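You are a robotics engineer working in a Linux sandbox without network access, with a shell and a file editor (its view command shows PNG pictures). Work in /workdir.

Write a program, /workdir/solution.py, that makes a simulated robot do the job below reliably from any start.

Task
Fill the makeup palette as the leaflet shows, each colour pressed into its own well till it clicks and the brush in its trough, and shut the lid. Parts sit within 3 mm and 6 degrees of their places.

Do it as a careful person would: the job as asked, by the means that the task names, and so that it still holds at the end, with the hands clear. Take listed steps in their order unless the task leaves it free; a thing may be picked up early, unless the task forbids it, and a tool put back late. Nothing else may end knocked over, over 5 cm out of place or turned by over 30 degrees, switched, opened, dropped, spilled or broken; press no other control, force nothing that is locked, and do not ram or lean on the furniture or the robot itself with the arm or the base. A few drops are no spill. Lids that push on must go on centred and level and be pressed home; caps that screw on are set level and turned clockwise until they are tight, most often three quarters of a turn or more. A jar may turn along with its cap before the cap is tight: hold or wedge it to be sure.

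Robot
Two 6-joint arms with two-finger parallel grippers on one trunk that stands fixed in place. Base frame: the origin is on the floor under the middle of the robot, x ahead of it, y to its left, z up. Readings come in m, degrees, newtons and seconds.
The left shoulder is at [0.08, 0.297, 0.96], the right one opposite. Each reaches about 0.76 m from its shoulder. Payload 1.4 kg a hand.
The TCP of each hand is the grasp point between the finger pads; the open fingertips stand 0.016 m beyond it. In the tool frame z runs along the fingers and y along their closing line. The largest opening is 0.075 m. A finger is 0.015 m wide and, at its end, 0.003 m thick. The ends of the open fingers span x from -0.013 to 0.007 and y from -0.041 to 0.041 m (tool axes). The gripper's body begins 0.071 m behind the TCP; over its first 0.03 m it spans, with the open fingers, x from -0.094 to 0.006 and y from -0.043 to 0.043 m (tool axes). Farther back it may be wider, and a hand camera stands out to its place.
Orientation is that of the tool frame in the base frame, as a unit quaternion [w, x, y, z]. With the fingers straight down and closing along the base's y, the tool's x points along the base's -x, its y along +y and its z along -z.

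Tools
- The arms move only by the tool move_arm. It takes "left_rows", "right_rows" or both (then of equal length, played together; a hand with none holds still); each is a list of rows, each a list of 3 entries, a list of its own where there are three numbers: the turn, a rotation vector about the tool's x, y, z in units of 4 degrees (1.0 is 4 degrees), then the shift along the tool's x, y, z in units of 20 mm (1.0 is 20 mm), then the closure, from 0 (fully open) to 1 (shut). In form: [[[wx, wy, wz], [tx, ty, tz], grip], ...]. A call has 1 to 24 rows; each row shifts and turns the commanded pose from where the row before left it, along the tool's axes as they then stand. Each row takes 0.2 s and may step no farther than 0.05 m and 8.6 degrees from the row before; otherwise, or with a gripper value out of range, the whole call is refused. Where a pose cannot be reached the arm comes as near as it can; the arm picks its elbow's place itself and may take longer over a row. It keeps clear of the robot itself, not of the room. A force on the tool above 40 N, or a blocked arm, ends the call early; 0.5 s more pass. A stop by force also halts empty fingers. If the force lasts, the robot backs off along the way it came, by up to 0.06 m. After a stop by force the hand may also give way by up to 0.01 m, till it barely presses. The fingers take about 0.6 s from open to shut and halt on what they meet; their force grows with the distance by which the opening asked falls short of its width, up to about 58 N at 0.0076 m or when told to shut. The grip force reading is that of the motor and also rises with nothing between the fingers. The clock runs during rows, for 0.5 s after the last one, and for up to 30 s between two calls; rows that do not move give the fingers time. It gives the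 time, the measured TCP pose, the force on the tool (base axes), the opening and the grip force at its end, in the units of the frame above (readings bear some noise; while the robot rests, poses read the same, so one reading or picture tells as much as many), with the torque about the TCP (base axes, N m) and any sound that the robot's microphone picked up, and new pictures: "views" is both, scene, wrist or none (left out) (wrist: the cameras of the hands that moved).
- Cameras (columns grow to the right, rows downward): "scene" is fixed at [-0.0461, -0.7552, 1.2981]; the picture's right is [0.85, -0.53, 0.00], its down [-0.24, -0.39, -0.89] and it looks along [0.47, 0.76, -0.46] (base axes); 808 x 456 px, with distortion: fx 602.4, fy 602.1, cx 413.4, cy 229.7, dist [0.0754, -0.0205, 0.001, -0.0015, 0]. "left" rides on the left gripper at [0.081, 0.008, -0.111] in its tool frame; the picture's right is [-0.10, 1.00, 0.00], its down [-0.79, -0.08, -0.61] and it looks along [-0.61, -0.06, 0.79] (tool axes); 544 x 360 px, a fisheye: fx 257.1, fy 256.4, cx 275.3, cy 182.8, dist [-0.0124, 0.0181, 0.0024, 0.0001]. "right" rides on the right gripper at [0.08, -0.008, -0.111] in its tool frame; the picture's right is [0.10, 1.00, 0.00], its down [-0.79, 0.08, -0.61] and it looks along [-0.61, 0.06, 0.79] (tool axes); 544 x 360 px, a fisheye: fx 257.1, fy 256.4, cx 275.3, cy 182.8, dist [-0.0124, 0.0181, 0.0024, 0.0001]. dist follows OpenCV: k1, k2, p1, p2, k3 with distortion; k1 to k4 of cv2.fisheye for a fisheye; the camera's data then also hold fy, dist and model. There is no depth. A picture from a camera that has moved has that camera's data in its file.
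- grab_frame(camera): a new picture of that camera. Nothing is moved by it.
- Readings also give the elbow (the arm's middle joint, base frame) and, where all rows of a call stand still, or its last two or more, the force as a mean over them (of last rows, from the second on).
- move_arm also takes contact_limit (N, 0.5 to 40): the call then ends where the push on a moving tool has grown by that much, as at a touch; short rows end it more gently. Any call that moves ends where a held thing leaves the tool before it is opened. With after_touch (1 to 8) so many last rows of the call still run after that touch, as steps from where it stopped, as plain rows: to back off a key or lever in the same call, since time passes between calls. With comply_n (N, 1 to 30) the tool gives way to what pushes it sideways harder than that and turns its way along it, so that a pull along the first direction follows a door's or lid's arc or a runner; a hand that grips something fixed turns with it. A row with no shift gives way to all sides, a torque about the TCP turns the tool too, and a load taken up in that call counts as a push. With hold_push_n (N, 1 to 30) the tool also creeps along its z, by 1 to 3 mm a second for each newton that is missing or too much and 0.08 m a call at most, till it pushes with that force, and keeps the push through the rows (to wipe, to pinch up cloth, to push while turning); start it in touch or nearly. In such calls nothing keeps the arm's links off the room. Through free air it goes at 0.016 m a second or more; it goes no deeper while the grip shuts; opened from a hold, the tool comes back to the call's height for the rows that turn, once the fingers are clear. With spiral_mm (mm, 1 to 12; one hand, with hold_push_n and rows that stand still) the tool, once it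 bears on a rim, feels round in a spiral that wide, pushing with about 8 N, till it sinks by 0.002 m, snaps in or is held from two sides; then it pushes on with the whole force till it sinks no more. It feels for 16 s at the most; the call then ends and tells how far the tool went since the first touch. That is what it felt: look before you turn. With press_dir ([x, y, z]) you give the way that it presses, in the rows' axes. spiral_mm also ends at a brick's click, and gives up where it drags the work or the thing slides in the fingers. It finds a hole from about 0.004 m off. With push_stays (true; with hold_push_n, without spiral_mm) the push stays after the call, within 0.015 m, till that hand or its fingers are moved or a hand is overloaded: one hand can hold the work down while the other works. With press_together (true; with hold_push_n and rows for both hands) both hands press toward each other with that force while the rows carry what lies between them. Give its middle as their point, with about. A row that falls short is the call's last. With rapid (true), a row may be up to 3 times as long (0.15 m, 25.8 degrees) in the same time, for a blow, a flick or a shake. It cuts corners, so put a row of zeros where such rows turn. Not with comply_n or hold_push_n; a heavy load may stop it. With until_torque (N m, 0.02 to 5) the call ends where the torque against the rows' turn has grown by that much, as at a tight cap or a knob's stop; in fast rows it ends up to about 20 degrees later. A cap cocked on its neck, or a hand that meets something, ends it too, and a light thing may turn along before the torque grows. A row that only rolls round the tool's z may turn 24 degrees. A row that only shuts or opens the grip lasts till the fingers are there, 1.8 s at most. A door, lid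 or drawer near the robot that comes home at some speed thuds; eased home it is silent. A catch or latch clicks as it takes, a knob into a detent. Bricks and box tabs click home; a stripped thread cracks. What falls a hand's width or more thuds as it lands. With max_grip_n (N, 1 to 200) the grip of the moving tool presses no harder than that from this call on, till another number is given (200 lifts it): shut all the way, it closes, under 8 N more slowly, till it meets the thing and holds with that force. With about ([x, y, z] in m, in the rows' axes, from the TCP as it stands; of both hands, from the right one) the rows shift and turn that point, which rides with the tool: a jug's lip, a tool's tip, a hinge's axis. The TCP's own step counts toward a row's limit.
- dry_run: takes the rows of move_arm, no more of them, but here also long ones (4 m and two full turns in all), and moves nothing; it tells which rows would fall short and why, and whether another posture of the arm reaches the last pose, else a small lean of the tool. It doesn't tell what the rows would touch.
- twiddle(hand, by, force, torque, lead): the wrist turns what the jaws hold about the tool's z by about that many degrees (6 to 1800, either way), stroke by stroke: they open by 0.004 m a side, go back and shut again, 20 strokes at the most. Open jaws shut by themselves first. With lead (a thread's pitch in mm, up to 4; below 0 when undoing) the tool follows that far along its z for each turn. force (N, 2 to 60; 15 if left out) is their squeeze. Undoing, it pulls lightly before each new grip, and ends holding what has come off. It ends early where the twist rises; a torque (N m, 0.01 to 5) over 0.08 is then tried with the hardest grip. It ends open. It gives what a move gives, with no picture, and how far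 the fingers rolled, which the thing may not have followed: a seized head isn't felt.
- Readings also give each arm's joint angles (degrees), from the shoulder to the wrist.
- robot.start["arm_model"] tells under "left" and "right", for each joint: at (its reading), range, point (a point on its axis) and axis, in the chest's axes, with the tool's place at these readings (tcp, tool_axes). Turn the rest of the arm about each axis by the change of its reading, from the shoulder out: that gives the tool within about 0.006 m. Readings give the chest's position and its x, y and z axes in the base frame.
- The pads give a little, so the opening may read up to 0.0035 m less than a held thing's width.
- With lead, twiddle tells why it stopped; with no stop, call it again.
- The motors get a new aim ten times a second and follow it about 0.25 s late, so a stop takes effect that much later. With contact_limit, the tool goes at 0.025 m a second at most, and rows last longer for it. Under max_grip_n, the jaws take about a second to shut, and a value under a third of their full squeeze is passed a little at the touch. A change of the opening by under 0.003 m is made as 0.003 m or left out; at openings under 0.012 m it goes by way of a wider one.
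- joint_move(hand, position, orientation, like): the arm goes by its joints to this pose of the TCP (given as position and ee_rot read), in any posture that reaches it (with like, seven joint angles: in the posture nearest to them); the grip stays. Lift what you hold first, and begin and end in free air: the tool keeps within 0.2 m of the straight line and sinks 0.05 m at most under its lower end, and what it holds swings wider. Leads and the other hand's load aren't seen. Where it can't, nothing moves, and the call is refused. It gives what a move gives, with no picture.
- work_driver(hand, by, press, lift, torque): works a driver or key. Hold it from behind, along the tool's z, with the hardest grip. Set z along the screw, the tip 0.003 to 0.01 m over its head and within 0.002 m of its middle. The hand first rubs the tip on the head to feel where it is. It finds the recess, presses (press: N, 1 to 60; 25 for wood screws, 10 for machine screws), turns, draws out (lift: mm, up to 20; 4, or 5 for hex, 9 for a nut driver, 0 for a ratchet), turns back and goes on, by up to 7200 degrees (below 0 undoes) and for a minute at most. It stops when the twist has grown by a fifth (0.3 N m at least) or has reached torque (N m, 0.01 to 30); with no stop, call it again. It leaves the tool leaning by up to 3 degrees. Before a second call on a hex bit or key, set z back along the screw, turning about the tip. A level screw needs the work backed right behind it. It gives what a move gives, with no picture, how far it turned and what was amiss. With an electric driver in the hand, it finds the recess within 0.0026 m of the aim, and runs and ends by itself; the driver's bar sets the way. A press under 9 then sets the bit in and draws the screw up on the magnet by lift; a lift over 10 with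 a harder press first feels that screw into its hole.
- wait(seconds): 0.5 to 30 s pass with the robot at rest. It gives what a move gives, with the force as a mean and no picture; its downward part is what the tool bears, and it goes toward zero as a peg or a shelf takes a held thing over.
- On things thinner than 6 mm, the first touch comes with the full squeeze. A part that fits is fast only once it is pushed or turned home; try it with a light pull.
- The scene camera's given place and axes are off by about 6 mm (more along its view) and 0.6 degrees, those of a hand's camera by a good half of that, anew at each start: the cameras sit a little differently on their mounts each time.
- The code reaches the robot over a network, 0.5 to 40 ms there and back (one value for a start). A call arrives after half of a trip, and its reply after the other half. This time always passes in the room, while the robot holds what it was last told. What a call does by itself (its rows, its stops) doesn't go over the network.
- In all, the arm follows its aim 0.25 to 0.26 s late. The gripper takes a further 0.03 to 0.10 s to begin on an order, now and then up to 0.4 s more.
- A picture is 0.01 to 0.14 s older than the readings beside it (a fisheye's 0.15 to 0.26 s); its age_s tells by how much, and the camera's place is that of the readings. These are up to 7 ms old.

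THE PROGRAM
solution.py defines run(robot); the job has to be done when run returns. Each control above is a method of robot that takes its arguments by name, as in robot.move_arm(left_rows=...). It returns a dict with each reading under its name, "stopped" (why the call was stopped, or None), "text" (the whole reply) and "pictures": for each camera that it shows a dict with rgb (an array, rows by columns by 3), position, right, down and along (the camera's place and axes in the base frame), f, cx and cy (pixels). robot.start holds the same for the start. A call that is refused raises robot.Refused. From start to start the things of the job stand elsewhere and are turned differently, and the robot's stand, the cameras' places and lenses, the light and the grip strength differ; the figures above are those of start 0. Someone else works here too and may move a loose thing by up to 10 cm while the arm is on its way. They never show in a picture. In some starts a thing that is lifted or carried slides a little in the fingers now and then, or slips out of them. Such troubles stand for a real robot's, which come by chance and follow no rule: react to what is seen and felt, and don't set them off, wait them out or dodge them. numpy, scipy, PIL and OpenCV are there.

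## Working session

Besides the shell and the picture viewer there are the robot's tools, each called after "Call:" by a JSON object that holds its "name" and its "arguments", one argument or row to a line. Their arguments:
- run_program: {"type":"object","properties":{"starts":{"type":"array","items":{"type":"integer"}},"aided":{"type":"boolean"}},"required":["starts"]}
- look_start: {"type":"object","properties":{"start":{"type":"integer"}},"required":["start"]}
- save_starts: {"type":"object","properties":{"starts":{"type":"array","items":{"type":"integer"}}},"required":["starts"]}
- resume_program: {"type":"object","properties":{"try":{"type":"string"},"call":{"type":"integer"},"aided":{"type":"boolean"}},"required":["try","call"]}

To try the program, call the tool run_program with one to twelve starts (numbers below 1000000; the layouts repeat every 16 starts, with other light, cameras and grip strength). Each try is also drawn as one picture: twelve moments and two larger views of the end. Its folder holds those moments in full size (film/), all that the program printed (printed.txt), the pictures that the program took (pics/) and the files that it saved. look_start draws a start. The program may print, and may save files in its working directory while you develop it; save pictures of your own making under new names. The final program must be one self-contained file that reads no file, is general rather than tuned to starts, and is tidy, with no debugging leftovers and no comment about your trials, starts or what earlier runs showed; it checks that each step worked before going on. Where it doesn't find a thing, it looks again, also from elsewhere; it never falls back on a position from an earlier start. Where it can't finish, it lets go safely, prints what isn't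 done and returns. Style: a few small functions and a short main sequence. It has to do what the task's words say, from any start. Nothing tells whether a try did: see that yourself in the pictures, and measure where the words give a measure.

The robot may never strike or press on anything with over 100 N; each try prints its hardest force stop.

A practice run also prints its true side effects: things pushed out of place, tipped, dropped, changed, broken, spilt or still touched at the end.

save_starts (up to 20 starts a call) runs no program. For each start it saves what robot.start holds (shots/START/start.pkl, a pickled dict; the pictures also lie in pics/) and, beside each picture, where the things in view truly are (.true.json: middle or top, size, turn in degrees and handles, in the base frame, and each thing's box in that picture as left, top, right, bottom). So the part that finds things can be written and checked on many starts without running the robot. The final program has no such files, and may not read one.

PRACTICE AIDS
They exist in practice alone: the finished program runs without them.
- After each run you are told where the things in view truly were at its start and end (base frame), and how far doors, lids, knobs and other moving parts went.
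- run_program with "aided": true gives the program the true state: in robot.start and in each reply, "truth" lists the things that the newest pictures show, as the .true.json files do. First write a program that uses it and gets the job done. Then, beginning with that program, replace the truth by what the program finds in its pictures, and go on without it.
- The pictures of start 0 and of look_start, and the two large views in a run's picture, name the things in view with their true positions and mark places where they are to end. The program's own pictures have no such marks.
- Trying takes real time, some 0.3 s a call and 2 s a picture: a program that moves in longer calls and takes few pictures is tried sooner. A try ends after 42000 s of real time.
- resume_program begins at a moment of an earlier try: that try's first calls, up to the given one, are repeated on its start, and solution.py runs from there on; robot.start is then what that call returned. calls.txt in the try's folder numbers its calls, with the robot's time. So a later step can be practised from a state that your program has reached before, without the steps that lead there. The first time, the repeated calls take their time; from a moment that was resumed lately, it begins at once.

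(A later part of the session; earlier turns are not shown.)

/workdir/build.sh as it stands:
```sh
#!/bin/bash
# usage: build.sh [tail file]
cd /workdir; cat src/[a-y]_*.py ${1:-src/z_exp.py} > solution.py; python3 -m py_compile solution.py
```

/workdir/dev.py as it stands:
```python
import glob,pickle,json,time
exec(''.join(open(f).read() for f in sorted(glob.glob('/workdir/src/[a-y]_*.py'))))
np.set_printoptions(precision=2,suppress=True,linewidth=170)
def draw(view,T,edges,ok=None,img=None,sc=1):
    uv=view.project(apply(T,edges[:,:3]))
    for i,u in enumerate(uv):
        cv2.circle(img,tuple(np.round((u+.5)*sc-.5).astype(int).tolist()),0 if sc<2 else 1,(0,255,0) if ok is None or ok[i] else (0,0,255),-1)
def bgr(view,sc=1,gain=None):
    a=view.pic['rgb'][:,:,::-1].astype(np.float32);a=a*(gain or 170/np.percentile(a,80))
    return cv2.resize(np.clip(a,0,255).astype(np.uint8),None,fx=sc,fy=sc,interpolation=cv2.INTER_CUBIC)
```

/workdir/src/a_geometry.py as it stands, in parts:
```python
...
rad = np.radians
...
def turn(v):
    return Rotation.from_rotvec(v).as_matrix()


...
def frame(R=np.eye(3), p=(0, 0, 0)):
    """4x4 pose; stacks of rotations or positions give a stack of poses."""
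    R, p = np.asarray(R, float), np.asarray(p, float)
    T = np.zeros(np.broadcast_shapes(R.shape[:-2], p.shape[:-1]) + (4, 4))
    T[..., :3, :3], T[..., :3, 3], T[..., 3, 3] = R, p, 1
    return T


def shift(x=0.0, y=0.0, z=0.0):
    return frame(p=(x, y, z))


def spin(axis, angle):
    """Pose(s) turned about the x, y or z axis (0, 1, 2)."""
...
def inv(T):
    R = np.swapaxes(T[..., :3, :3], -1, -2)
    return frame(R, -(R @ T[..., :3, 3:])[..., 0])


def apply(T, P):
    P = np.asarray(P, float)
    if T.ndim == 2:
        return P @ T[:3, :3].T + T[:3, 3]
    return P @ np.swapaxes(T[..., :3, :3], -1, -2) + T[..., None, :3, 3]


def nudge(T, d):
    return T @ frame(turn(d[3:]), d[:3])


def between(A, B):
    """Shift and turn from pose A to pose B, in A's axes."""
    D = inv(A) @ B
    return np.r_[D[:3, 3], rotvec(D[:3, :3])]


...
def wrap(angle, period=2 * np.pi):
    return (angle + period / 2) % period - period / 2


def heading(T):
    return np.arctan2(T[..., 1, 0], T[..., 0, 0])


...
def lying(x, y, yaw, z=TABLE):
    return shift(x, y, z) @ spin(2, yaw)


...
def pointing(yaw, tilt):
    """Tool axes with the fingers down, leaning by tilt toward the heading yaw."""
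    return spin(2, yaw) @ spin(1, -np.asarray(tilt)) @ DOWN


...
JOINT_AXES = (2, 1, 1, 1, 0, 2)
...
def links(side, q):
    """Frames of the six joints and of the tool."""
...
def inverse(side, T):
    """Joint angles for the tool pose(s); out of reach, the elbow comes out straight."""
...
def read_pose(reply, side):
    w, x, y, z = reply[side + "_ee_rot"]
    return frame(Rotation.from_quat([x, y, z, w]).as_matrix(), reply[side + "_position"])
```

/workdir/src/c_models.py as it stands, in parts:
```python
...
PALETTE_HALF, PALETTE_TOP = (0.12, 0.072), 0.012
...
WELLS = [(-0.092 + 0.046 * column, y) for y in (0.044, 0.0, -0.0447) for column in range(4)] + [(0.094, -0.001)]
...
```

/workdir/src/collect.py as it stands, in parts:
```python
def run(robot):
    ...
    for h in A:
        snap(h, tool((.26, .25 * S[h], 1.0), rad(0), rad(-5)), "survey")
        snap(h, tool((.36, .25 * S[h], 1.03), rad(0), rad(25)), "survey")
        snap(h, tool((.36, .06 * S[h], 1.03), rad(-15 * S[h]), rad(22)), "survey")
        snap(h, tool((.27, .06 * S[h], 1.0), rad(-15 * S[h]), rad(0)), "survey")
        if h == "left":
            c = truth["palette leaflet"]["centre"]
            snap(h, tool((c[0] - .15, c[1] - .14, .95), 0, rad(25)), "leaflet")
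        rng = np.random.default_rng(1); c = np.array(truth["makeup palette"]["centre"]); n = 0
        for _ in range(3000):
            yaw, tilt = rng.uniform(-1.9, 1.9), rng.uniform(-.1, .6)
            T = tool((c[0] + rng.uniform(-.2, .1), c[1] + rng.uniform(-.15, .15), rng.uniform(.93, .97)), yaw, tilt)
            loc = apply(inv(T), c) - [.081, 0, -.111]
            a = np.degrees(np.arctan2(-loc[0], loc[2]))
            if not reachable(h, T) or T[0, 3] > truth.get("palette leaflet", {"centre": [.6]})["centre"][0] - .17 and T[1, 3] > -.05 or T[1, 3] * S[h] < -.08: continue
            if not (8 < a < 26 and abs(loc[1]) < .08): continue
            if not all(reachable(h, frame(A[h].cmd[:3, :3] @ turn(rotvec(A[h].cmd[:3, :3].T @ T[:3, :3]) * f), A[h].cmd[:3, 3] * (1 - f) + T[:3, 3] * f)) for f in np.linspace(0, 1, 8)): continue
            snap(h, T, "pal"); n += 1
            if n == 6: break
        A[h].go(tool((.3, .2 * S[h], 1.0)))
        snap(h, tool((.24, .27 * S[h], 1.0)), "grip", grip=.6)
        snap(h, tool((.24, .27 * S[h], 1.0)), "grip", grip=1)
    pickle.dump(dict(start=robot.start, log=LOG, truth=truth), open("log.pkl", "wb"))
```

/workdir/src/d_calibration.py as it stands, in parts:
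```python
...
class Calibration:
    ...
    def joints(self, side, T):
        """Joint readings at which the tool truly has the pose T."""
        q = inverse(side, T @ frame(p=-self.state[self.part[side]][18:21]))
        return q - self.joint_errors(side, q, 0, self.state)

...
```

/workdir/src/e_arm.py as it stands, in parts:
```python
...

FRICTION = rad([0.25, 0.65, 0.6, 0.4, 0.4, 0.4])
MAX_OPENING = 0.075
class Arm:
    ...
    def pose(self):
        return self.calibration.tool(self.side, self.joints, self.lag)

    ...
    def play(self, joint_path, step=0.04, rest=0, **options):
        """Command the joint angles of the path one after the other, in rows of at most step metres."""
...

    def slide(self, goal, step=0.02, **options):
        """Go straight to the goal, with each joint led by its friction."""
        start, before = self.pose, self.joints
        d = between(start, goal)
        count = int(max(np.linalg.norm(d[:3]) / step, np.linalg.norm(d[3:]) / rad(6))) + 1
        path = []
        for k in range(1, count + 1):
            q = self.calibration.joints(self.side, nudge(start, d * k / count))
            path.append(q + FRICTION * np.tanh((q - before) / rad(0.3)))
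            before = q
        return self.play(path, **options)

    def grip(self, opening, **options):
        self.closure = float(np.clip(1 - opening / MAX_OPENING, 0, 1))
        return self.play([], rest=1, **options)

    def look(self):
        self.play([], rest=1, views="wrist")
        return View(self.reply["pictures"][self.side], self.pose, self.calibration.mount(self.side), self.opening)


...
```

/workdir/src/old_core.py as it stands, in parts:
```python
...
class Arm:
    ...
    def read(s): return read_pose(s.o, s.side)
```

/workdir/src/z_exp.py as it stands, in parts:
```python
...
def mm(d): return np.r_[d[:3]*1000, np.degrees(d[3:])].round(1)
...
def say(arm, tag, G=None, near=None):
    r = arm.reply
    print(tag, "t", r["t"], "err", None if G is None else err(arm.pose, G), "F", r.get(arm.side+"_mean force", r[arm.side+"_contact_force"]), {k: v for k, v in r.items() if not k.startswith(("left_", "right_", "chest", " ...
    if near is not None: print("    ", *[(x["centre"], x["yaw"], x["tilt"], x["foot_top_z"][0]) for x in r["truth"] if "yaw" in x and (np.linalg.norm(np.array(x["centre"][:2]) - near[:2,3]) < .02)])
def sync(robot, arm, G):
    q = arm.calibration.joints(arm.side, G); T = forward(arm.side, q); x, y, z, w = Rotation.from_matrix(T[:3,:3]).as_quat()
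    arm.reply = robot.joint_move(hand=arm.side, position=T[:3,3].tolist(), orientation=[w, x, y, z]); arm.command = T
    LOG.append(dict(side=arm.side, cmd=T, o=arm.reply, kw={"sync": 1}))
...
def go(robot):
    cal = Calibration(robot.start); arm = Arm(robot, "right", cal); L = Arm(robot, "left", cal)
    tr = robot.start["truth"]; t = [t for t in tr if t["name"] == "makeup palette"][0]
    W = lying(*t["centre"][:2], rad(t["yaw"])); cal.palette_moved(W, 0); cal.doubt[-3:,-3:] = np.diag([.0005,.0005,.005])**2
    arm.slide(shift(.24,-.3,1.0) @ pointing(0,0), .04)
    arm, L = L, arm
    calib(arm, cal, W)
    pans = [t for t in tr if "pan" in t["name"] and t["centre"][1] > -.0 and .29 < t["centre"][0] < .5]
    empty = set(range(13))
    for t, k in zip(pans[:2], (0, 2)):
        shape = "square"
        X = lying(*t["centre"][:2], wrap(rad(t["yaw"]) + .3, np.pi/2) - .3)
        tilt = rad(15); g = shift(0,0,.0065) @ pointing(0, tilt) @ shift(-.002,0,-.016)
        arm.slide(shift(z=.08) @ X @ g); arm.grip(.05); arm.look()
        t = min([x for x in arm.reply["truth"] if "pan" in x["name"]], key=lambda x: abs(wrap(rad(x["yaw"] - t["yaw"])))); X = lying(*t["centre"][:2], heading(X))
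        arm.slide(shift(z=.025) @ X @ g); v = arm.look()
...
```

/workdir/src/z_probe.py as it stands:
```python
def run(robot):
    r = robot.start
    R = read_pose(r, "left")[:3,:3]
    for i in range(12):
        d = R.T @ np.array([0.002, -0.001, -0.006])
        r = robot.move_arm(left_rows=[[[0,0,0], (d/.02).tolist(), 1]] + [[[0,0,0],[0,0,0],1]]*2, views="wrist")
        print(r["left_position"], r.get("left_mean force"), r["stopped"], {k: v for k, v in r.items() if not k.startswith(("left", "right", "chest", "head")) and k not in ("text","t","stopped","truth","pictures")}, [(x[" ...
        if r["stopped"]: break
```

```bash
cd /workdir
python3 - <<'E'
s=open('src/z_exp.py').read()
a=s.index('    pans = [t for')
s=s[:a]+'''    rng = np.random.default_rng(1)
    pans = [t for t in tr if "pan" in t["name"] and t["centre"][1] > -.0 and .34 < t["centre"][0] < .5]
    for shape, name, k, tilt in (("square", "eye", 5, 15), ("round", "blush", 8, 15), ("square", "eye", 7, 33)):
        t = [p for p in pans if name in p["name"]][0]; pans.remove(t)
        X = lying(*t["centre"][:2], wrap(rad(t["yaw"]) + .3, np.pi/2) - .3 if shape == "square" else -.7)
        g = shift(0,0,.0065) @ pointing(0, rad(tilt)) @ shift(-.002,0,-.016)
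        arm.slide(shift(z=.08) @ X @ g); arm.grip(.05); arm.look()
        t = min([x for x in arm.reply["truth"] if name in x["name"]], key=lambda x: abs(wrap(rad(x["yaw"] - t["yaw"])))); X = lying(*t["centre"][:2], heading(X))
        arm.slide(shift(z=.025) @ X @ g); arm.slide(X @ g, .006)
        arm.grip(0, max_grip_n=30); v = arm.look(); say(arm, "grip", X @ g, X)
        def true():
            x = max([x for x in arm.reply["truth"] if "pan" in x["name"]], key=lambda x: x["centre"][2])
            p = [x for x in arm.reply["truth"] if x["name"] == "makeup palette"][0]
            return x, lying(*p["centre"][:2], rad(p["yaw"]))
        t = min([x for x in arm.reply["truth"] if name in x["name"]], key=lambda x: np.linalg.norm(x["centre"][:2] - X[:2,3]))
        held = inv(arm.pose) @ lying(*t["centre"][:2], heading(X))
        arm.slide(shift(z=.04) @ X @ g); arm.look()
        for trial in range(18):
            method = ("plain", "corner", "spiral")[trial % 3]
            if trial % 3 == 0: a = rng.uniform(0, 6.28); off = .003 * np.array([np.cos(a), np.sin(a)])
            W = true()[1] @ shift(*WELLS[k], PALETTE_TOP) @ spin(2, np.pi/2); G = W @ shift(*off)
            arm.slide(shift(z=.03) @ G @ inv(held), .03)
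            if method == "corner":
                u = np.array([-1., -1, 0]) / 2**.5; c = .014 * 2**.5 if shape == "square" else .015
                def tipped(back, z, angle): return G @ frame(p=(c - back) * u + [0, 0, z]) @ frame(turn(rad(angle) * np.cross([0,0,1], u))) @ frame(p=-c * u) @ inv(held)
                U = G[:3,:3] @ u
                arm.slide(tipped(.006, .015, 12), .01); arm.slide(tipped(.006, -.003, 12), .004); z0 = arm.pose
                path = [push(arm, tipped(.006 * (1 - f), -.004, 12), 2 * f * U + [0, 0, -1.5]) for f in (.25, .5, .75, 1)]
                path += [push(arm, tipped(0, -.005, 12 * (1 - f)), 2 * U + [0, 0, -2 - 2 * f]) for f in (.25, .5, .75, 1)]
                path += [push(arm, tipped(0, -.005, 0), [0, 0, -5])]
                arm.play(path, rest=2, views="wrist"); pre = None
            else:
                arm.slide(shift(z=.002) @ G @ inv(held), .004); pre = (inv(W) @ arm.pose @ held)[:3,3] * 1000
                if method == "plain": arm.play([push(arm, shift(z=-.005 * f) @ G @ inv(held), [0, 0, -5 * f]) for f in (.2, .4, .6, .8, 1)], rest=2, views="wrist")
                else:
                    d = (arm.pose[:3,:3].T @ [0,0,-1]).tolist()
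                    arm.play([], rest=3, hold_push_n=6, spiral_mm=6, press_dir=d, views="wrist"); arm.command = read_pose(arm.reply, arm.side)
            x, P = true(); W2 = P @ shift(*WELLS[k], PALETTE_TOP) @ spin(2, np.pi/2)
            print(shape, tilt, method, "IN " if x["foot_top_z"][1] < .7635 else "out", off * 1000, pre if pre is None else pre.round(1), "end", (apply(inv(W2), x["centre"]) * 1000).round(0), x["tilt"], "est", ((inv(W2) @ arm.pose @ held)[:3,3] * 1000).round(1), "pal", mm(between(W, W2))[[0,1,5]], arm.reply["stopped"] or "")
            if method == "spiral":
                arm.slide(shift(z=.045) @ arm.pose, .01); sync(robot, arm, shift(z=.045) @ G @ inv(held))
            else: arm.slide(shift(z=.0) @ W2 @ inv(held), .01); arm.slide(shift(z=.03) @ G @ inv(held), .01)
        arm.slide(shift(z=.04) @ X @ g); arm.slide(X @ g); arm.grip(.05); arm.slide(shift(z=.05) @ X @ g)
STIFFNESS = np.array([80, 80, 80, 18, 15, 10.])
def push(arm, T, force):
    q = arm.calibration.joints(arm.side, T); *J, tool = links(arm.side, q)
    tip = apply(tool, (.003, 0, .016))
    return q + np.array([np.cross(F[:3, a], tip - F[:3, 3]) @ force for F, a in zip(J, JOINT_AXES)]) / STIFFNESS
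'''
open('src/z_exp.py','w').write(s)
E
./build.sh
```

```text
(no output)
```

Call:
{"name": "run_program", "arguments": {
  "starts": [16],
  "aided": true
}}

```text
start 16: the program ran to its end; ended at 756 s after 338 calls; force stops 0; side effects: none; picture: runs/012_start16/film.png
truly, at the start (base frame, m): makeup palette middle [0.466, 0.014, 0.746], turned -89.0 degrees; palette brush middle [0.523, -0.289, 0.746], turned -85.0 degrees; eye shadow pan middle [0.306, 0.136, 0.746], turned 91.0 degrees; eye shadow pan middle [0.356, -0.075, 0.746], turned -134.0 degrees; eye shadow pan middle [0.364, 0.197, 0.746], turned 163.0 degrees; eye shadow pan middle [0.454, 0.21, 0.746], turned 171.0 degrees; eye shadow pan middle [0.332, 0.384, 0.746], turned 87.0 degrees; eye shadow pan middle [0.447, 0.315, 0.746], turned 110.0 degrees; eye shadow pan middle [0.396, 0.249, 0.746], turned -3.0 degrees; eye shadow pan middle [0.478, 0.415, 0.746], turned 37.0 degrees; blush pan middle [0.401, -0.203, 0.746], turned -2.0 degrees; blush pan middle [0.349, 0.042, 0.746], turned -143.0 degrees; blush pan middle [0.394, -0.29, 0.746], turned -48.0 degrees; blush pan middle [0.569, -0.188, 0.746], turned -78.0 degrees; door lever middle [0.139, 0.622, 1.021], turned to -0.0 degrees (shut 0.0, open 40.0); palette lid middle [0.585, 0.017, 0.814], turned to 118.0 degrees (shut 0.0, open 118.0)
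truly, at the end (base frame, m): makeup palette middle [0.453, 0.013, 0.746], turned -91.0 degrees; palette brush middle [0.523, -0.289, 0.746], turned -85.0 degrees; eye shadow pan middle [0.306, 0.136, 0.746], turned 91.0 degrees; eye shadow pan middle [0.356, -0.075, 0.746], turned -134.0 degrees; eye shadow pan middle [0.306, 0.261, 0.747], turned 161.0 degrees; eye shadow pan middle [0.451, 0.21, 0.747], turned 171.0 degrees; eye shadow pan middle [0.332, 0.384, 0.746], turned 87.0 degrees; eye shadow pan middle [0.447, 0.315, 0.746], turned 110.0 degrees; eye shadow pan middle [0.396, 0.249, 0.746], turned -3.0 degrees; eye shadow pan middle [0.478, 0.415, 0.746], turned 37.0 degrees; blush pan middle [0.401, -0.203, 0.746], turned -2.0 degrees; blush pan middle [0.352, 0.044, 0.746], turned -142.0 degrees; blush pan middle [0.394, -0.29, 0.746], turned -48.0 degrees; blush pan middle [0.569, -0.188, 0.746], turned -78.0 degrees; palette lid middle [0.572, 0.01, 0.814], turned to 118.0 degrees (shut 0.0, open 118.0); palette leaflet middle [0.66, 0.339, 0.873], turned -89.0 degrees
truly, parts that move: door lever turns from 0 (shut) to 40 (open) degrees: -0 at the start, -0 to -0 on the way, -0 at the end; palette lid turns from 0 (shut) to 118 (open) degrees: 118 at the start, 118 to 118 on the way, 118 at the end; door turns from 0 (shut) to 100 (open) degrees: 0 at the start, 0 to 0 on the way, 0 at the end
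```

```bash
cd /workdir && grep -v '^ *$' runs/012_start16/printed.txt | tail -n +6 | cut -c1-200 | tr -s ' '
```

```text
grip t 29.6 err [-0.7 -1.6 -0.8 0.1 -0.1 0. ] F [-0.09, -0.79, 1.39] 
square 15 plain IN [-2.99 -0.22] [-4. -2.7 4.7] end [-156. 204. -5.] 0 est [-5.9 0.8 -2.3] pal [0. 0. 0.] 
square 15 corner IN [-2.99 -0.22] None end [-156. 204. -5.] 0 est [-0. 3.4 -0.3] pal [0. 0. 0.] 
square 15 spiral IN [-2.99 -0.22] [-1.1 0.5 5.7] end [-156. 204. -5.] 0 est [-3.1 -2.9 -0.5] pal [0. 0. 0.] 
square 15 plain IN [ 2.85 -0.93] [ 3. -3.4 6.6] end [-156. 204. -5.] 0 est [-0.6 -0.9 -1.5] pal [0. 0. 0.] 
square 15 corner IN [ 2.85 -0.93] None end [-156. 204. -5.] 0 est [ 5.9 1.3 -6.5] pal [0. 0. 0.] 
square 15 spiral IN [ 2.85 -0.93] [ 4.2 -0.7 4.4] end [-156. 204. -5.] 0 est [ 3.9 -1. -7.1] pal [0. 0. 0.] 
square 15 plain IN [1.85 2.36] [2.7 0.9 5.7] end [-153. 204. -5.] 0 est [-0. 3.1 -1.3] pal [0. 0. 0.] 
square 15 corner IN [1.85 2.36] None end [-153. 204. -5.] 0 est [ 4.4 2.8 -6.4] pal [0. 0. 0.] 
square 15 spiral IN [1.85 2.36] [3.2 2.4 6.3] end [-152. 204. -5.] 0 est [ 3.4 -0. -3. ] pal [0. 0. 0.] 
square 15 plain IN [ 2.84 -0.96] [ 4. -1.3 4.3] end [-152. 204. -5.] 0 est [ 1.7 0.5 -2.3] pal [0. 0. 0.] 
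square 15 corner IN [ 2.84 -0.96] None end [-152. 204. -5.] 0 est [ 6.8 1.8 -5.9] pal [0. 0. 0.] 
square 15 spiral IN [ 2.84 -0.96] [1.8 0.3 2.6] end [-151. 204. -5.] 0 est [ 4.6 -2. -2.6] pal [0. 0. 0.] 
square 15 plain IN [-1.13 2.78] [-1.6 3.7 2. ] end [-151. 204. -5.] 0 est [-2.2 4.7 -2. ] pal [0. 0. 0.] 
square 15 corner IN [-1.13 2.78] None end [-151. 204. -5.] 0 est [ 4.8 2.2 -6.6] pal [0. 0. 0.] 
square 15 spiral IN [-1.13 2.78] [-1.7 0.9 4.9] end [-151. 204. -5.] 0 est [-0.1 0.1 -2.8] pal [0. 0. 0.] 
square 15 plain IN [-2.66 1.39] [-1.8 1.8 3.8] end [-151. 204. -5.] 0 est [-3.9 2. -2. ] pal [0. 0. 0.] 
square 15 corner IN [-2.66 1.39] None end [-150. 204. -5.] 0 est [ 4.6 1.5 -5.1] pal [-1. 0. 0.] 
square 15 spiral IN [-2.66 1.39] [-0.5 1.7 4.4] end [-150. 204. -5.] 0 est [-1.6 -0.2 -2.7] pal [0. 0. 0.] 
grip t 276.3 err [-2.1 -1.2 -1.8 0.2 0. 0.1] F [-1.61, 1.13, 0.88] ([0.35, 0.042, 0.746], -143.0, 0, 0.74)
round 15 plain out [ 1.4 -2.65] [ 1.4 -5.7 3.3] end [ 1. -6. 6.] 0 est [-0.9 -4.5 -1.8] pal [0. 0. 0.] 
round 15 corner out [ 1.4 -2.65] None end [ 7. -2. 7.] 2 est [ 4.8 -0.6 -1.3] pal [0. 0. 0.] 
round 15 spiral out [ 1.4 -2.65] [ 2.1 -1.7 3.1] end [ 5. -4. 6.] 2 est [ 2.8 -2.9 -2.4] pal [0. 0. 0.] 
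round 15 plain out [-2.52 1.62] [-2.5 1.5 3. ] end [-2. 1. 6.] 0 est [-4.3 3.9 -2.2] pal [0. 0. 0.] 
round 15 corner out [-2.52 1.62] None end [1. 2. 5.] 2 est [-1.9 3.6 -3.1] pal [0. 0. 0.] 
round 15 spiral out [-2.52 1.62] [-3.6 0.3 2.3] end [ 0. -3. 7.] 2 est [-3.1 -3.2 -1.5] pal [0. 0. 0.] 
round 15 plain out [-2.86 -0.91] [-3.4 -1.6 3.3] end [-3. -3. 6.] 1 est [-5.7 -0.8 -2.1] pal [0. 0. 0.] 
round 15 corner out [-2.86 -0.91] None end [0. 2. 5.] 1 est [-1.7 4.4 -2.9] pal [0. 0. 0.] 
round 15 spiral out [-2.86 -0.91] [-2.5 0.7 3.2] end [ 0. -2. 6.] 2 est [-2.8 -2.4 -1.9] pal [0. 0. 0.] 
round 15 plain out [2.96 0.52] [ 1.7 -1.5 2.1] end [ 3. -3. 7.] 1 est [ 0.6 -1. -1.8] pal [0. 0. 0.] 
round 15 corner out [2.96 0.52] None end [2. 2. 5.] 1 est [-0.7 4.2 -3. ] pal [-0. -1. 0.] 
round 15 spiral out [2.96 0.52] [ 3.3 -1.6 3.1] end [ 7. -5. 6.] 2 est [ 4. -4.7 -2.4] pal [0. 0. 0.] 
round 15 plain out [ 0.06 -3. ] [-1.5 -3.8 1.4] end [ 0. -4. 6.] 1 est [-2. -0.9 -2. ] pal [0. 0. 0.] 
round 15 corner out [ 0.06 -3. ] None end [ 3. -6. 6.] 1 est [ 0.9 -4.1 -2.1] pal [0. 0. 0.] 
round 15 spiral out [ 0.06 -3. ] [ 0.8 -1.2 3.5] end [ 4. -6. 7.] 3 est [ 0.6 -5.8 -1.8] pal [0. 0. 0.] 
round 15 plain out [-2.92 -0.71] [-3.9 -2.8 2.2] end [-3. -4. 6.] 0 est [-5.4 -1.4 -2. ] pal [0. 0. 0.] 
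round 15 corner out [-2.92 -0.71] None end [ 2. -3. 6.] 1 est [-0.4 -0.8 -2.1] pal [0. 0. 0.] 
round 15 spiral out [-2.92 -0.71] [-1.5 0.5 2.6] end [ 2. -4. 6.] 1 est [-0.7 -2.6 -2.4] pal [0. 0. 0.] 
grip t 519.5 err [-0.4 -1. -0.3 0.2 -0.1 -0.2] F [-1.29, 0.1, 2.29] ([0.454, 0.211, 0.747], 171.0, 0, 0.74)
square 33 plain out [-1.44 2.63] [-0.9 1.8 5.3] end [-3. 1. 7.] 1 est [-0.5 3.5 2.7] pal [0. 0. 0.] 
square 33 corner IN [-1.44 2.63] None end [ 0. -0. 3.] 2 est [ 0.9 -0.2 -0.2] pal [-1. 0. 0.] 
square 33 spiral IN [-1.44 2.63] [-1.3 2.4 4.6] end [ 1. -1. 4.] 3 est [ 0.9 -2.7 0.2] pal [0. 0. 0.] 
square 33 plain out [ 0.71 -2.91] [ 0.4 -6.2 5.6] end [-2. -6. 7.] 1 est [-1.1 -5.3 3. ] pal [0. 0. 0.] 
square 33 corner IN [ 0.71 -2.91] None end [ 1. -1. 4.] 2 est [ 1.8 -0.6 0.4] pal [0. 0. 0.] 
square 33 spiral out [ 0.71 -2.91] [3.4 0.6 3.5] end [ 2. -1. 4.] 4 est [ 1.7 -3.1 0.7] pal [0. 0. 0.] 
square 33 plain out [-0.98 2.83] [-1.8 0.1 4.5] end [-3. 0. 7.] 1 est [-2.2 0.5 2.7] pal [0. 0. 0.] 
square 33 corner IN [-0.98 2.83] None end [ 1. -1. 4.] 2 est [ 1.4 -0.5 -0.1] pal [-1. 0. 0.] 
square 33 spiral IN [-0.98 2.83] [-3.1 0.5 3.7] end [ 1. -1. 4.] 3 est [ 1.6 -2.9 0.2] pal [0. 0. 0.] 
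square 33 plain out [-2.87 0.87] [-3.7 -2.9 4.4] end [-6. -3. 6.] 1 est [-4.5 -1.9 2.5] pal [0. 0. 0.] 
square 33 corner IN [-2.87 0.87] None end [0. 0. 4.] 2 est [ 1. 0.2 -0.1] pal [0. 0. 0.] 
square 33 spiral IN [-2.87 0.87] [-2.9 -0.3 3.6] end [ 2. -1. 4.] 2 est [ 3.7 -0.2 -0.2] pal [0. 0. 0.] 
square 33 plain IN [2. 2.24] [ 1.3 -0.1 5.3] end [1. 0. 3.] 1 est [ 3.2 2. -0.6] pal [0. 0. 0.] 
square 33 corner IN [2. 2.24] None end [2. 0. 4.] 1 est [ 2.7 0.2 -0.3] pal [-1. -0. 0.] 
square 33 spiral out [2. 2.24] [ 0.8 -0.3 4.6] end [ 1. -1. 4.] 3 est [ 1.7 -2.4 0.5] pal [1. 0. 0.] 
square 33 plain out [-2.46 1.72] [-3.3 -1.3 5.4] end [-6. -1. 6.] 1 est [-4.9 -0.6 2.2] pal [0. 0. 0.] 
square 33 corner IN [-2.46 1.72] None end [1. 0. 4.] 1 est [ 1.4 0.3 -0.1] pal [0. 0. 0.] 
square 33 spiral IN [-2.46 1.72] [-1.9 1.5 4.7] end [ 1. -1. 4.] 3 est [ 1.6 -2.8 0.4] pal [0. 0. 0.] 
```

```bash
cd /workdir
python3 - <<'E'
from dev import *
D=pickle.load(open('runs/012_start16/log.pkl','rb'))
L=[l for l in D['log'] if l['o'].get('pictures') and 270<l['o']['t']<400]
ims=[]
for l in L[:12]:
    a=l['o']['pictures']['left']['rgb'][::-1,::-1,::-1]
    a=a[150:250,205:335].astype(np.float32)
    a=255*(a/255*1.5).clip(0,1)**.6
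    a=cv2.resize(a.astype(np.uint8),None,fx=3,fy=3,interpolation=cv2.INTER_CUBIC);cv2.putText(a,str(l['o']['t']),(3,14),0,.5,(0,255,255));ims.append(a)
    print(l['o']['t'],l['o']['left_opening'],l['o'].get('left_mean force'),l['o'].get('the left tool went since the first touch'))
cv2.imwrite('v/a.png',np.vstack([np.hstack(ims[i:i+4]) for i in (0,4,8)]))
E
```

```text
271.3 0.0501 [-0.91, 1.46, 0.0] None
276.3 0.0286 [-1.61, 1.13, 0.88] None
278.2 0.0286 [0.28, -0.15, -2.58] None
284.1 0.0286 [0.03, -0.92, 7.11] None
292.4 0.0286 [-3.29, 2.06, 6.46] None
314.9 0.0286 [-1.62, 1.1, 8.91] [0.0013, -0.0003, 0.0]
321.9 0.0286 [-2.81, 1.27, 6.51] None
329.9 0.0286 [-2.04, 1.06, 6.43] None
352.3 0.0286 [-1.43, 1.04, 9.01] [0.0011, -0.0012, 0.0003]
359.4 0.0286 [-1.62, 0.77, 6.73] None
367.6 0.0286 [-3.44, 2.32, 4.67] None
390.0 0.0286 [-1.6, 1.49, 9.06] [0.0005, -0.0005, 0.0002]
```

View /workdir/v/a.png

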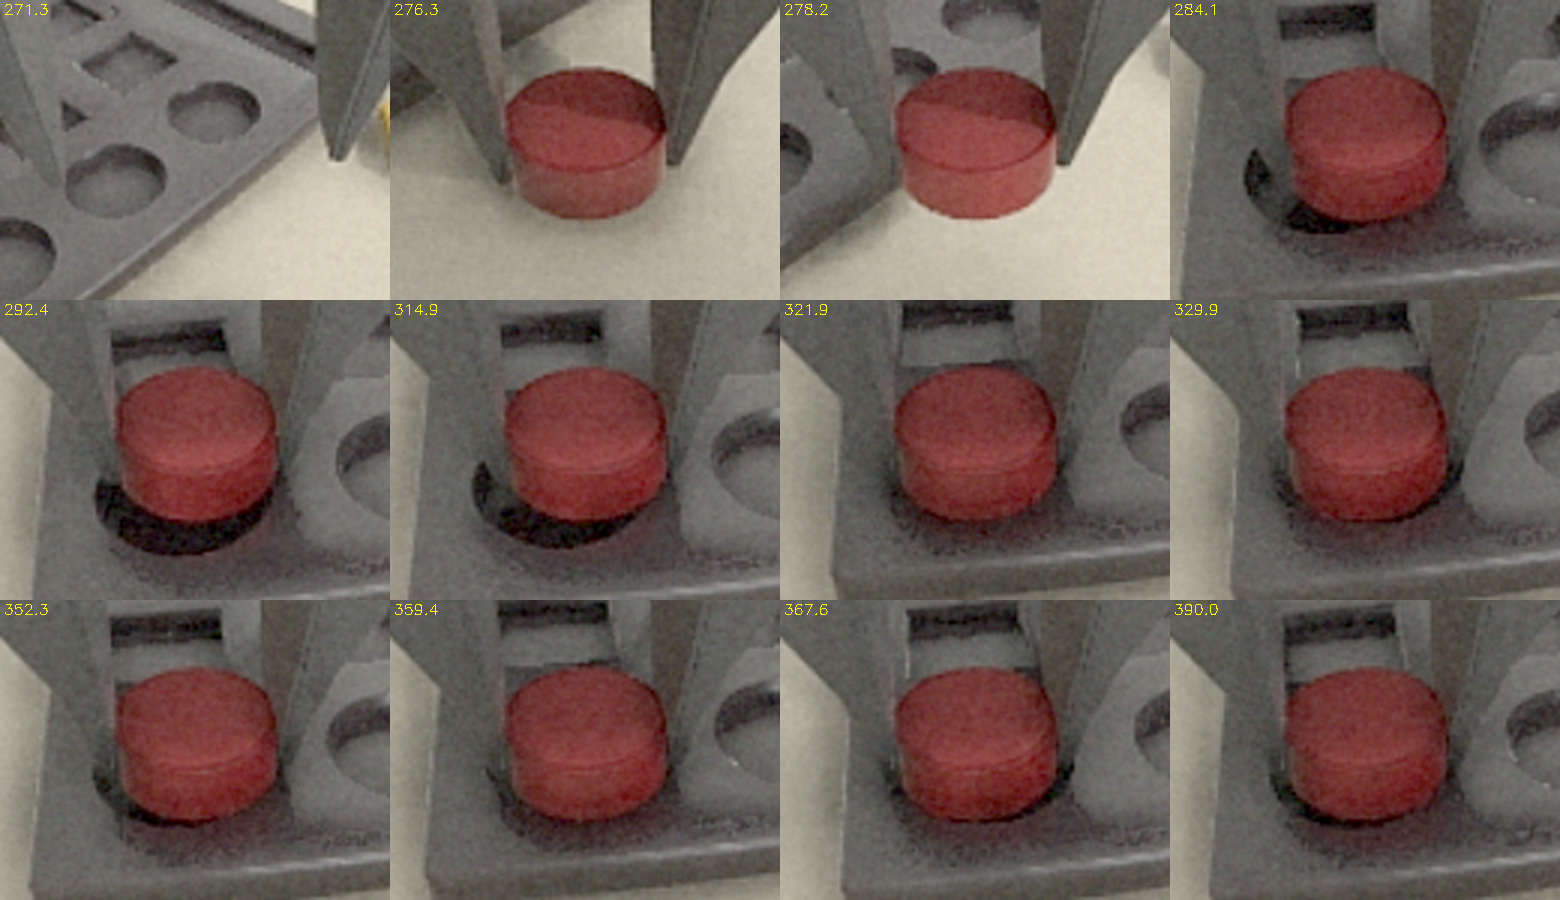

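```bash
cd /workdir
cat > t1.py <<'E'
from dev import *
R=[]
for f in ['runs/012_start16/log.pkl','runs/011_start16/log.pkl','runs/008_start16/log.pkl']:
    D=pickle.load(open(f,'rb'));prev=None
    for l in D['log']:
        s=l['side'];o=l['o'];q=inverse(s,read_pose(o,s));c=inverse(s,l['cmd']);d=c-q
        if s!='left': continue
        if prev is not None and np.abs(d).max()<.025 and o[s+'_contact_force'][2]<3.5 and np.abs(c-prev[1]).max()>1e-4 and not l['kw'].get('sync'):
            R.append(np.r_[np.degrees(d),np.degrees(q-prev[0]),np.degrees(c-prev[0]),o['t']-prev[2]])
        prev=(q,c,o['t'])
R=np.array(R);print(len(R))
for j in range(6):
    s='J%d '%(j+1)
    for lo,hi in ((-99,-8),(-8,-3),(-3,-1),(-1,-.3),(-.3,.3),(.3,1),(1,3),(3,8),(8,99)):
        m=(R[:,6+j]>lo)&(R[:,6+j]<=hi)
        s+='| %3d %5.2f~%.2f '%(m.sum(),np.median(R[m,j]),R[m,j].std()) if m.sum()>1 else '|               '
    print(s)
E
python3 t1.py
```

```text
269
J1 |  10 -0.18~0.09 |  18 -0.32~0.12 |               |   4 -0.26~0.17 | 196  0.02~0.16 |  18  0.24~0.09 |   2  0.24~0.10 |   6  0.30~0.17 |  14  0.27~0.13 
J2 |  10 -0.61~0.31 |  26 -0.82~0.17 |  28 -0.95~0.34 |  10 -0.80~0.42 |  68 -0.35~0.72 |  29  0.79~0.30 |  50  0.74~0.21 |  34  0.67~0.17 |  14  0.64~0.29 
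J3 |  11 -0.62~0.44 |  10 -0.61~0.27 |  45 -0.50~0.38 |  22 -0.66~0.26 |  46  0.06~0.56 |  33  0.41~0.31 |  61  0.32~0.35 |  27  0.38~0.38 |  14  0.33~0.37 
J4 |  26 -0.42~0.25 |  75 -0.56~0.33 |  31 -0.43~0.49 |  23 -0.39~0.38 |  29  0.14~0.38 |  11  0.50~0.39 |  17  0.10~0.46 |  39  0.42~0.27 |  18  0.27~0.39 
J5 |  12 -0.46~0.26 |   3 -0.60~0.24 |  12 -0.42~0.24 |  25 -0.41~0.36 | 179 -0.07~0.28 |   6  0.32~0.28 |               |   5  0.39~0.12 |  26  0.61~0.22 
J6 |  16 -0.41~0.22 |               |   7 -0.41~0.14 |  21 -0.21~0.21 | 180 -0.01~0.25 |  19  0.28~0.16 |  13  0.42~0.16 |               |  10  0.37~0.15 
```

```bash
cd /workdir && python3 - <<'E'
s=open('src/e_arm.py').read()
s=s.replace("FRICTION = rad([0.25, 0.65, 0.6, 0.4, 0.4, 0.4])","FRICTION = rad([0.28, 0.78, 0.5, 0.45, 0.47, 0.39])\nSTIFFNESS = np.array([80, 80, 80, 18, 15, 10])\nTIP = (0.003, 0, 0.016)")
a=s.index("    def slide(");b=s.index("    def grip(")
s=s[:a]+'''    def follow(self, poses, forces=(0, 0, 0), **options):
        """Go through the poses, each joint led by its friction and by its give under the forces at the fingertips."""
        path, before = [], self.joints
        for T, force in zip(poses, np.broadcast_to(forces, (len(poses), 3))):
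            q = self.calibration.joints(self.side, T)
            *joints, tool = links(self.side, q)
            torque = [np.cross(J[:3, axis], apply(tool, TIP) - J[:3, 3]) @ force for J, axis in zip(joints, JOINT_AXES)]
            path.append(q + torque / STIFFNESS + FRICTION * np.tanh((q - before) / rad(0.15)))
            before = q
        return self.play(path, **options)

    def slide(self, goal, step=0.02, force=(0, 0, 0), **options):
        """Go straight to the goal, while the force builds up."""
        start = self.pose
        d = between(start, goal)
        count = int(max(np.linalg.norm(d[:3]) / step, np.linalg.norm(d[3:]) / rad(6))) + 1
        parts = np.arange(1, count + 1) / count
        return self.follow([nudge(start, f * d) for f in parts], np.outer(parts, force), **options)

'''+s[b:]
open('src/e_arm.py','w').write(s)
s=open('src/z_exp.py').read()
a=s.index('    rng = np.random')
s=s[:a]+'''    rng = np.random.default_rng(1)
    pans = [t for t in tr if "pan" in t["name"] and t["centre"][1] > -.0 and .34 < t["centre"][0] < .5 and t["yaw"] != 163]
    for shape, name, k, tilt in (("round", "blush", 8, 15), ("square", "eye", 5, 15), ("square", "eye", 7, 30)):
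        t = [p for p in pans if name in p["name"]][0]; pans.remove(t)
        X = lying(*t["centre"][:2], wrap(rad(t["yaw"]) + .3, np.pi/2) - .3 if shape == "square" else -.7)
        g = shift(0,0,.0068) @ pointing(0, rad(tilt)) @ shift(-.003,0,-.016)
        arm.slide(shift(z=.08) @ X @ g); arm.grip(.05); arm.look()
        arm.slide(shift(z=.025) @ X @ g); arm.slide(X @ g, .006)
        arm.grip(0, max_grip_n=30); v = arm.look(); say(arm, "grip", X @ g, X)
        if arm.opening < .02: continue
        def true():
            x = max([x for x in arm.reply["truth"] if "pan" in x["name"]], key=lambda x: x["centre"][2])
            p = [x for x in arm.reply["truth"] if x["name"] == "makeup palette"][0]
            return x, lying(*p["centre"][:2], rad(p["yaw"]))
        t = min([x for x in arm.reply["truth"] if name in x["name"]], key=lambda x: np.linalg.norm(x["centre"][:2] - X[:2,3]))
        held = inv(arm.pose) @ lying(*t["centre"][:2], heading(X))
        arm.slide(shift(z=.04) @ X @ g); arm.look()
        for trial in range(16):
            a = rng.uniform(0, 6.28); off = .0025 * np.array([np.cos(a), np.sin(a)])
            W = true()[1] @ shift(*WELLS[k], PALETTE_TOP) @ spin(2, np.pi/2); G = W @ shift(*off)
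            u = np.array([(-1, -1, 0), (1, 1, 0), (-1, 1, 0), (1, -1, 0)][trial % 4]) / 2**.5; c = .014 * 2**.5 if shape == "square" else .015
            lean = 16
            def tipped(back, z, angle): return G @ frame(p=(c - back) * u + [0, 0, z]) @ frame(turn(rad(angle) * np.cross([0,0,1], u))) @ frame(p=-c * u) @ inv(held)
            def where(): return (inv(W) @ arm.pose @ held @ frame(p=c * u))[:3,3] * 1000 - c * u * 1000
            U = G[:3,:3] @ u; Z = np.array([0, 0, 1.])
            arm.slide(tipped(.007, .02, 0), .03); arm.slide(tipped(.007, -.002, 0), .005, -2 * Z)
            ref = where()[2] / 1000; G = G @ shift(z=ref)
            arm.slide(tipped(.007, .012, lean), .01); arm.slide(tipped(.007, -.004, lean), .004); w1 = where()
            F = np.array([.2, .4, .6, .8, 1]); dip = max(w1[2] / 1000 - ref - .001, -.005)
            arm.follow([tipped(.007 - .009 * f, dip, lean) for f in F], [1.5 * f * U - .3 * Z for f in F]); w2 = where()
            arm.follow([tipped(0, -.004, lean * (1 - f)) for f in F] + [tipped(0, -.005, 0)] * 2, [1.5 * U - (.5 + 1.5 * f) * Z for f in F] + [-3 * Z] * 2, rest=1, views="wrist"); w3 = where()
            x, P = true(); W2 = P @ shift(*WELLS[k], PALETTE_TOP) @ spin(2, np.pi/2)
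            print(shape, tilt, np.sign(u[:2]), "IN " if x["centre"][2] < .7565 else "out", "ref %.1f" % (ref * 1000), *[(w - [0, 0, ref * 1000]).round(1) for w in (w1, w2, w3)], "end", (apply(inv(W2), x["centre"]) * 1000).round(0), x["tilt"], "pal", mm(between(W, W2))[[0,1,5]], arm.reply["stopped"] or "")
            arm.slide(arm.pose, .01); arm.slide(shift(z=.025) @ arm.pose, .01)
        arm.slide(shift(z=.04) @ X @ g); arm.slide(X @ g); arm.grip(.05); arm.slide(shift(z=.05) @ X @ g)
'''
open('src/z_exp.py','w').write(s)
E
./build.sh
```

```text
(no output)
```

Call:
{"name": "run_program", "arguments": {
  "starts": [16],
  "aided": true
}}

```text
start 16: the program ran to its end; ended at 583 s after 434 calls; force stops 0; side effects: none; picture: runs/013_start16/film.png
truly, at the start (base frame, m): makeup palette middle [0.466, 0.014, 0.746], turned -89.0 degrees; palette brush middle [0.523, -0.289, 0.746], turned -85.0 degrees; eye shadow pan middle [0.306, 0.136, 0.746], turned 91.0 degrees; eye shadow pan middle [0.356, -0.075, 0.746], turned -134.0 degrees; eye shadow pan middle [0.364, 0.197, 0.746], turned 163.0 degrees; eye shadow pan middle [0.454, 0.21, 0.746], turned 171.0 degrees; eye shadow pan middle [0.332, 0.384, 0.746], turned 87.0 degrees; eye shadow pan middle [0.447, 0.315, 0.746], turned 110.0 degrees; eye shadow pan middle [0.396, 0.249, 0.746], turned -3.0 degrees; eye shadow pan middle [0.478, 0.415, 0.746], turned 37.0 degrees; blush pan middle [0.401, -0.203, 0.746], turned -2.0 degrees; blush pan middle [0.349, 0.042, 0.746], turned -143.0 degrees; blush pan middle [0.394, -0.29, 0.746], turned -48.0 degrees; blush pan middle [0.569, -0.188, 0.746], turned -78.0 degrees; door lever middle [0.139, 0.622, 1.021], turned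 to -0.0 degrees (shut 0.0, open 40.0); palette lid middle [0.585, 0.017, 0.814], turned to 118.0 degrees (shut 0.0, open 118.0)
truly, at the end (base frame, m): makeup palette middle [0.459, 0.011, 0.746], turned -86.0 degrees; palette brush middle [0.523, -0.289, 0.746], turned -85.0 degrees; eye shadow pan middle [0.306, 0.136, 0.746], turned 91.0 degrees; eye shadow pan middle [0.356, -0.075, 0.746], turned -134.0 degrees; eye shadow pan middle [0.364, 0.197, 0.746], turned 163.0 degrees; eye shadow pan middle [0.454, 0.214, 0.747], turned 173.0 degrees; eye shadow pan middle [0.332, 0.384, 0.746], turned 87.0 degrees; eye shadow pan middle [0.442, 0.313, 0.747], turned 105.0 degrees; eye shadow pan middle [0.396, 0.249, 0.746], turned -3.0 degrees; eye shadow pan middle [0.478, 0.415, 0.746], turned 37.0 degrees; blush pan middle [0.401, -0.203, 0.746], turned -2.0 degrees; blush pan middle [0.35, 0.046, 0.746], turned -143.0 degrees; blush pan middle [0.394, -0.29, 0.746], turned -48.0 degrees; blush pan middle [0.569, -0.188, 0.746], turned -78.0 degrees; palette leaflet middle [0.66, 0.339, 0.873], turned -89.0 degrees; palette lid middle [0.577, 0.02, 0.814], turned to 118.0 degrees (shut 0.0, open 118.0)
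truly, parts that move: door lever turns from 0 (shut) to 40 (open) degrees: -0 at the start, -0 to -0 on the way, -0 at the end; palette lid turns from 0 (shut) to 118 (open) degrees: 118 at the start, 118 to 118 on the way, 118 at the end; door turns from 0 (shut) to 100 (open) degrees: 0 at the start, 0 to 0 on the way, 0 at the end
```

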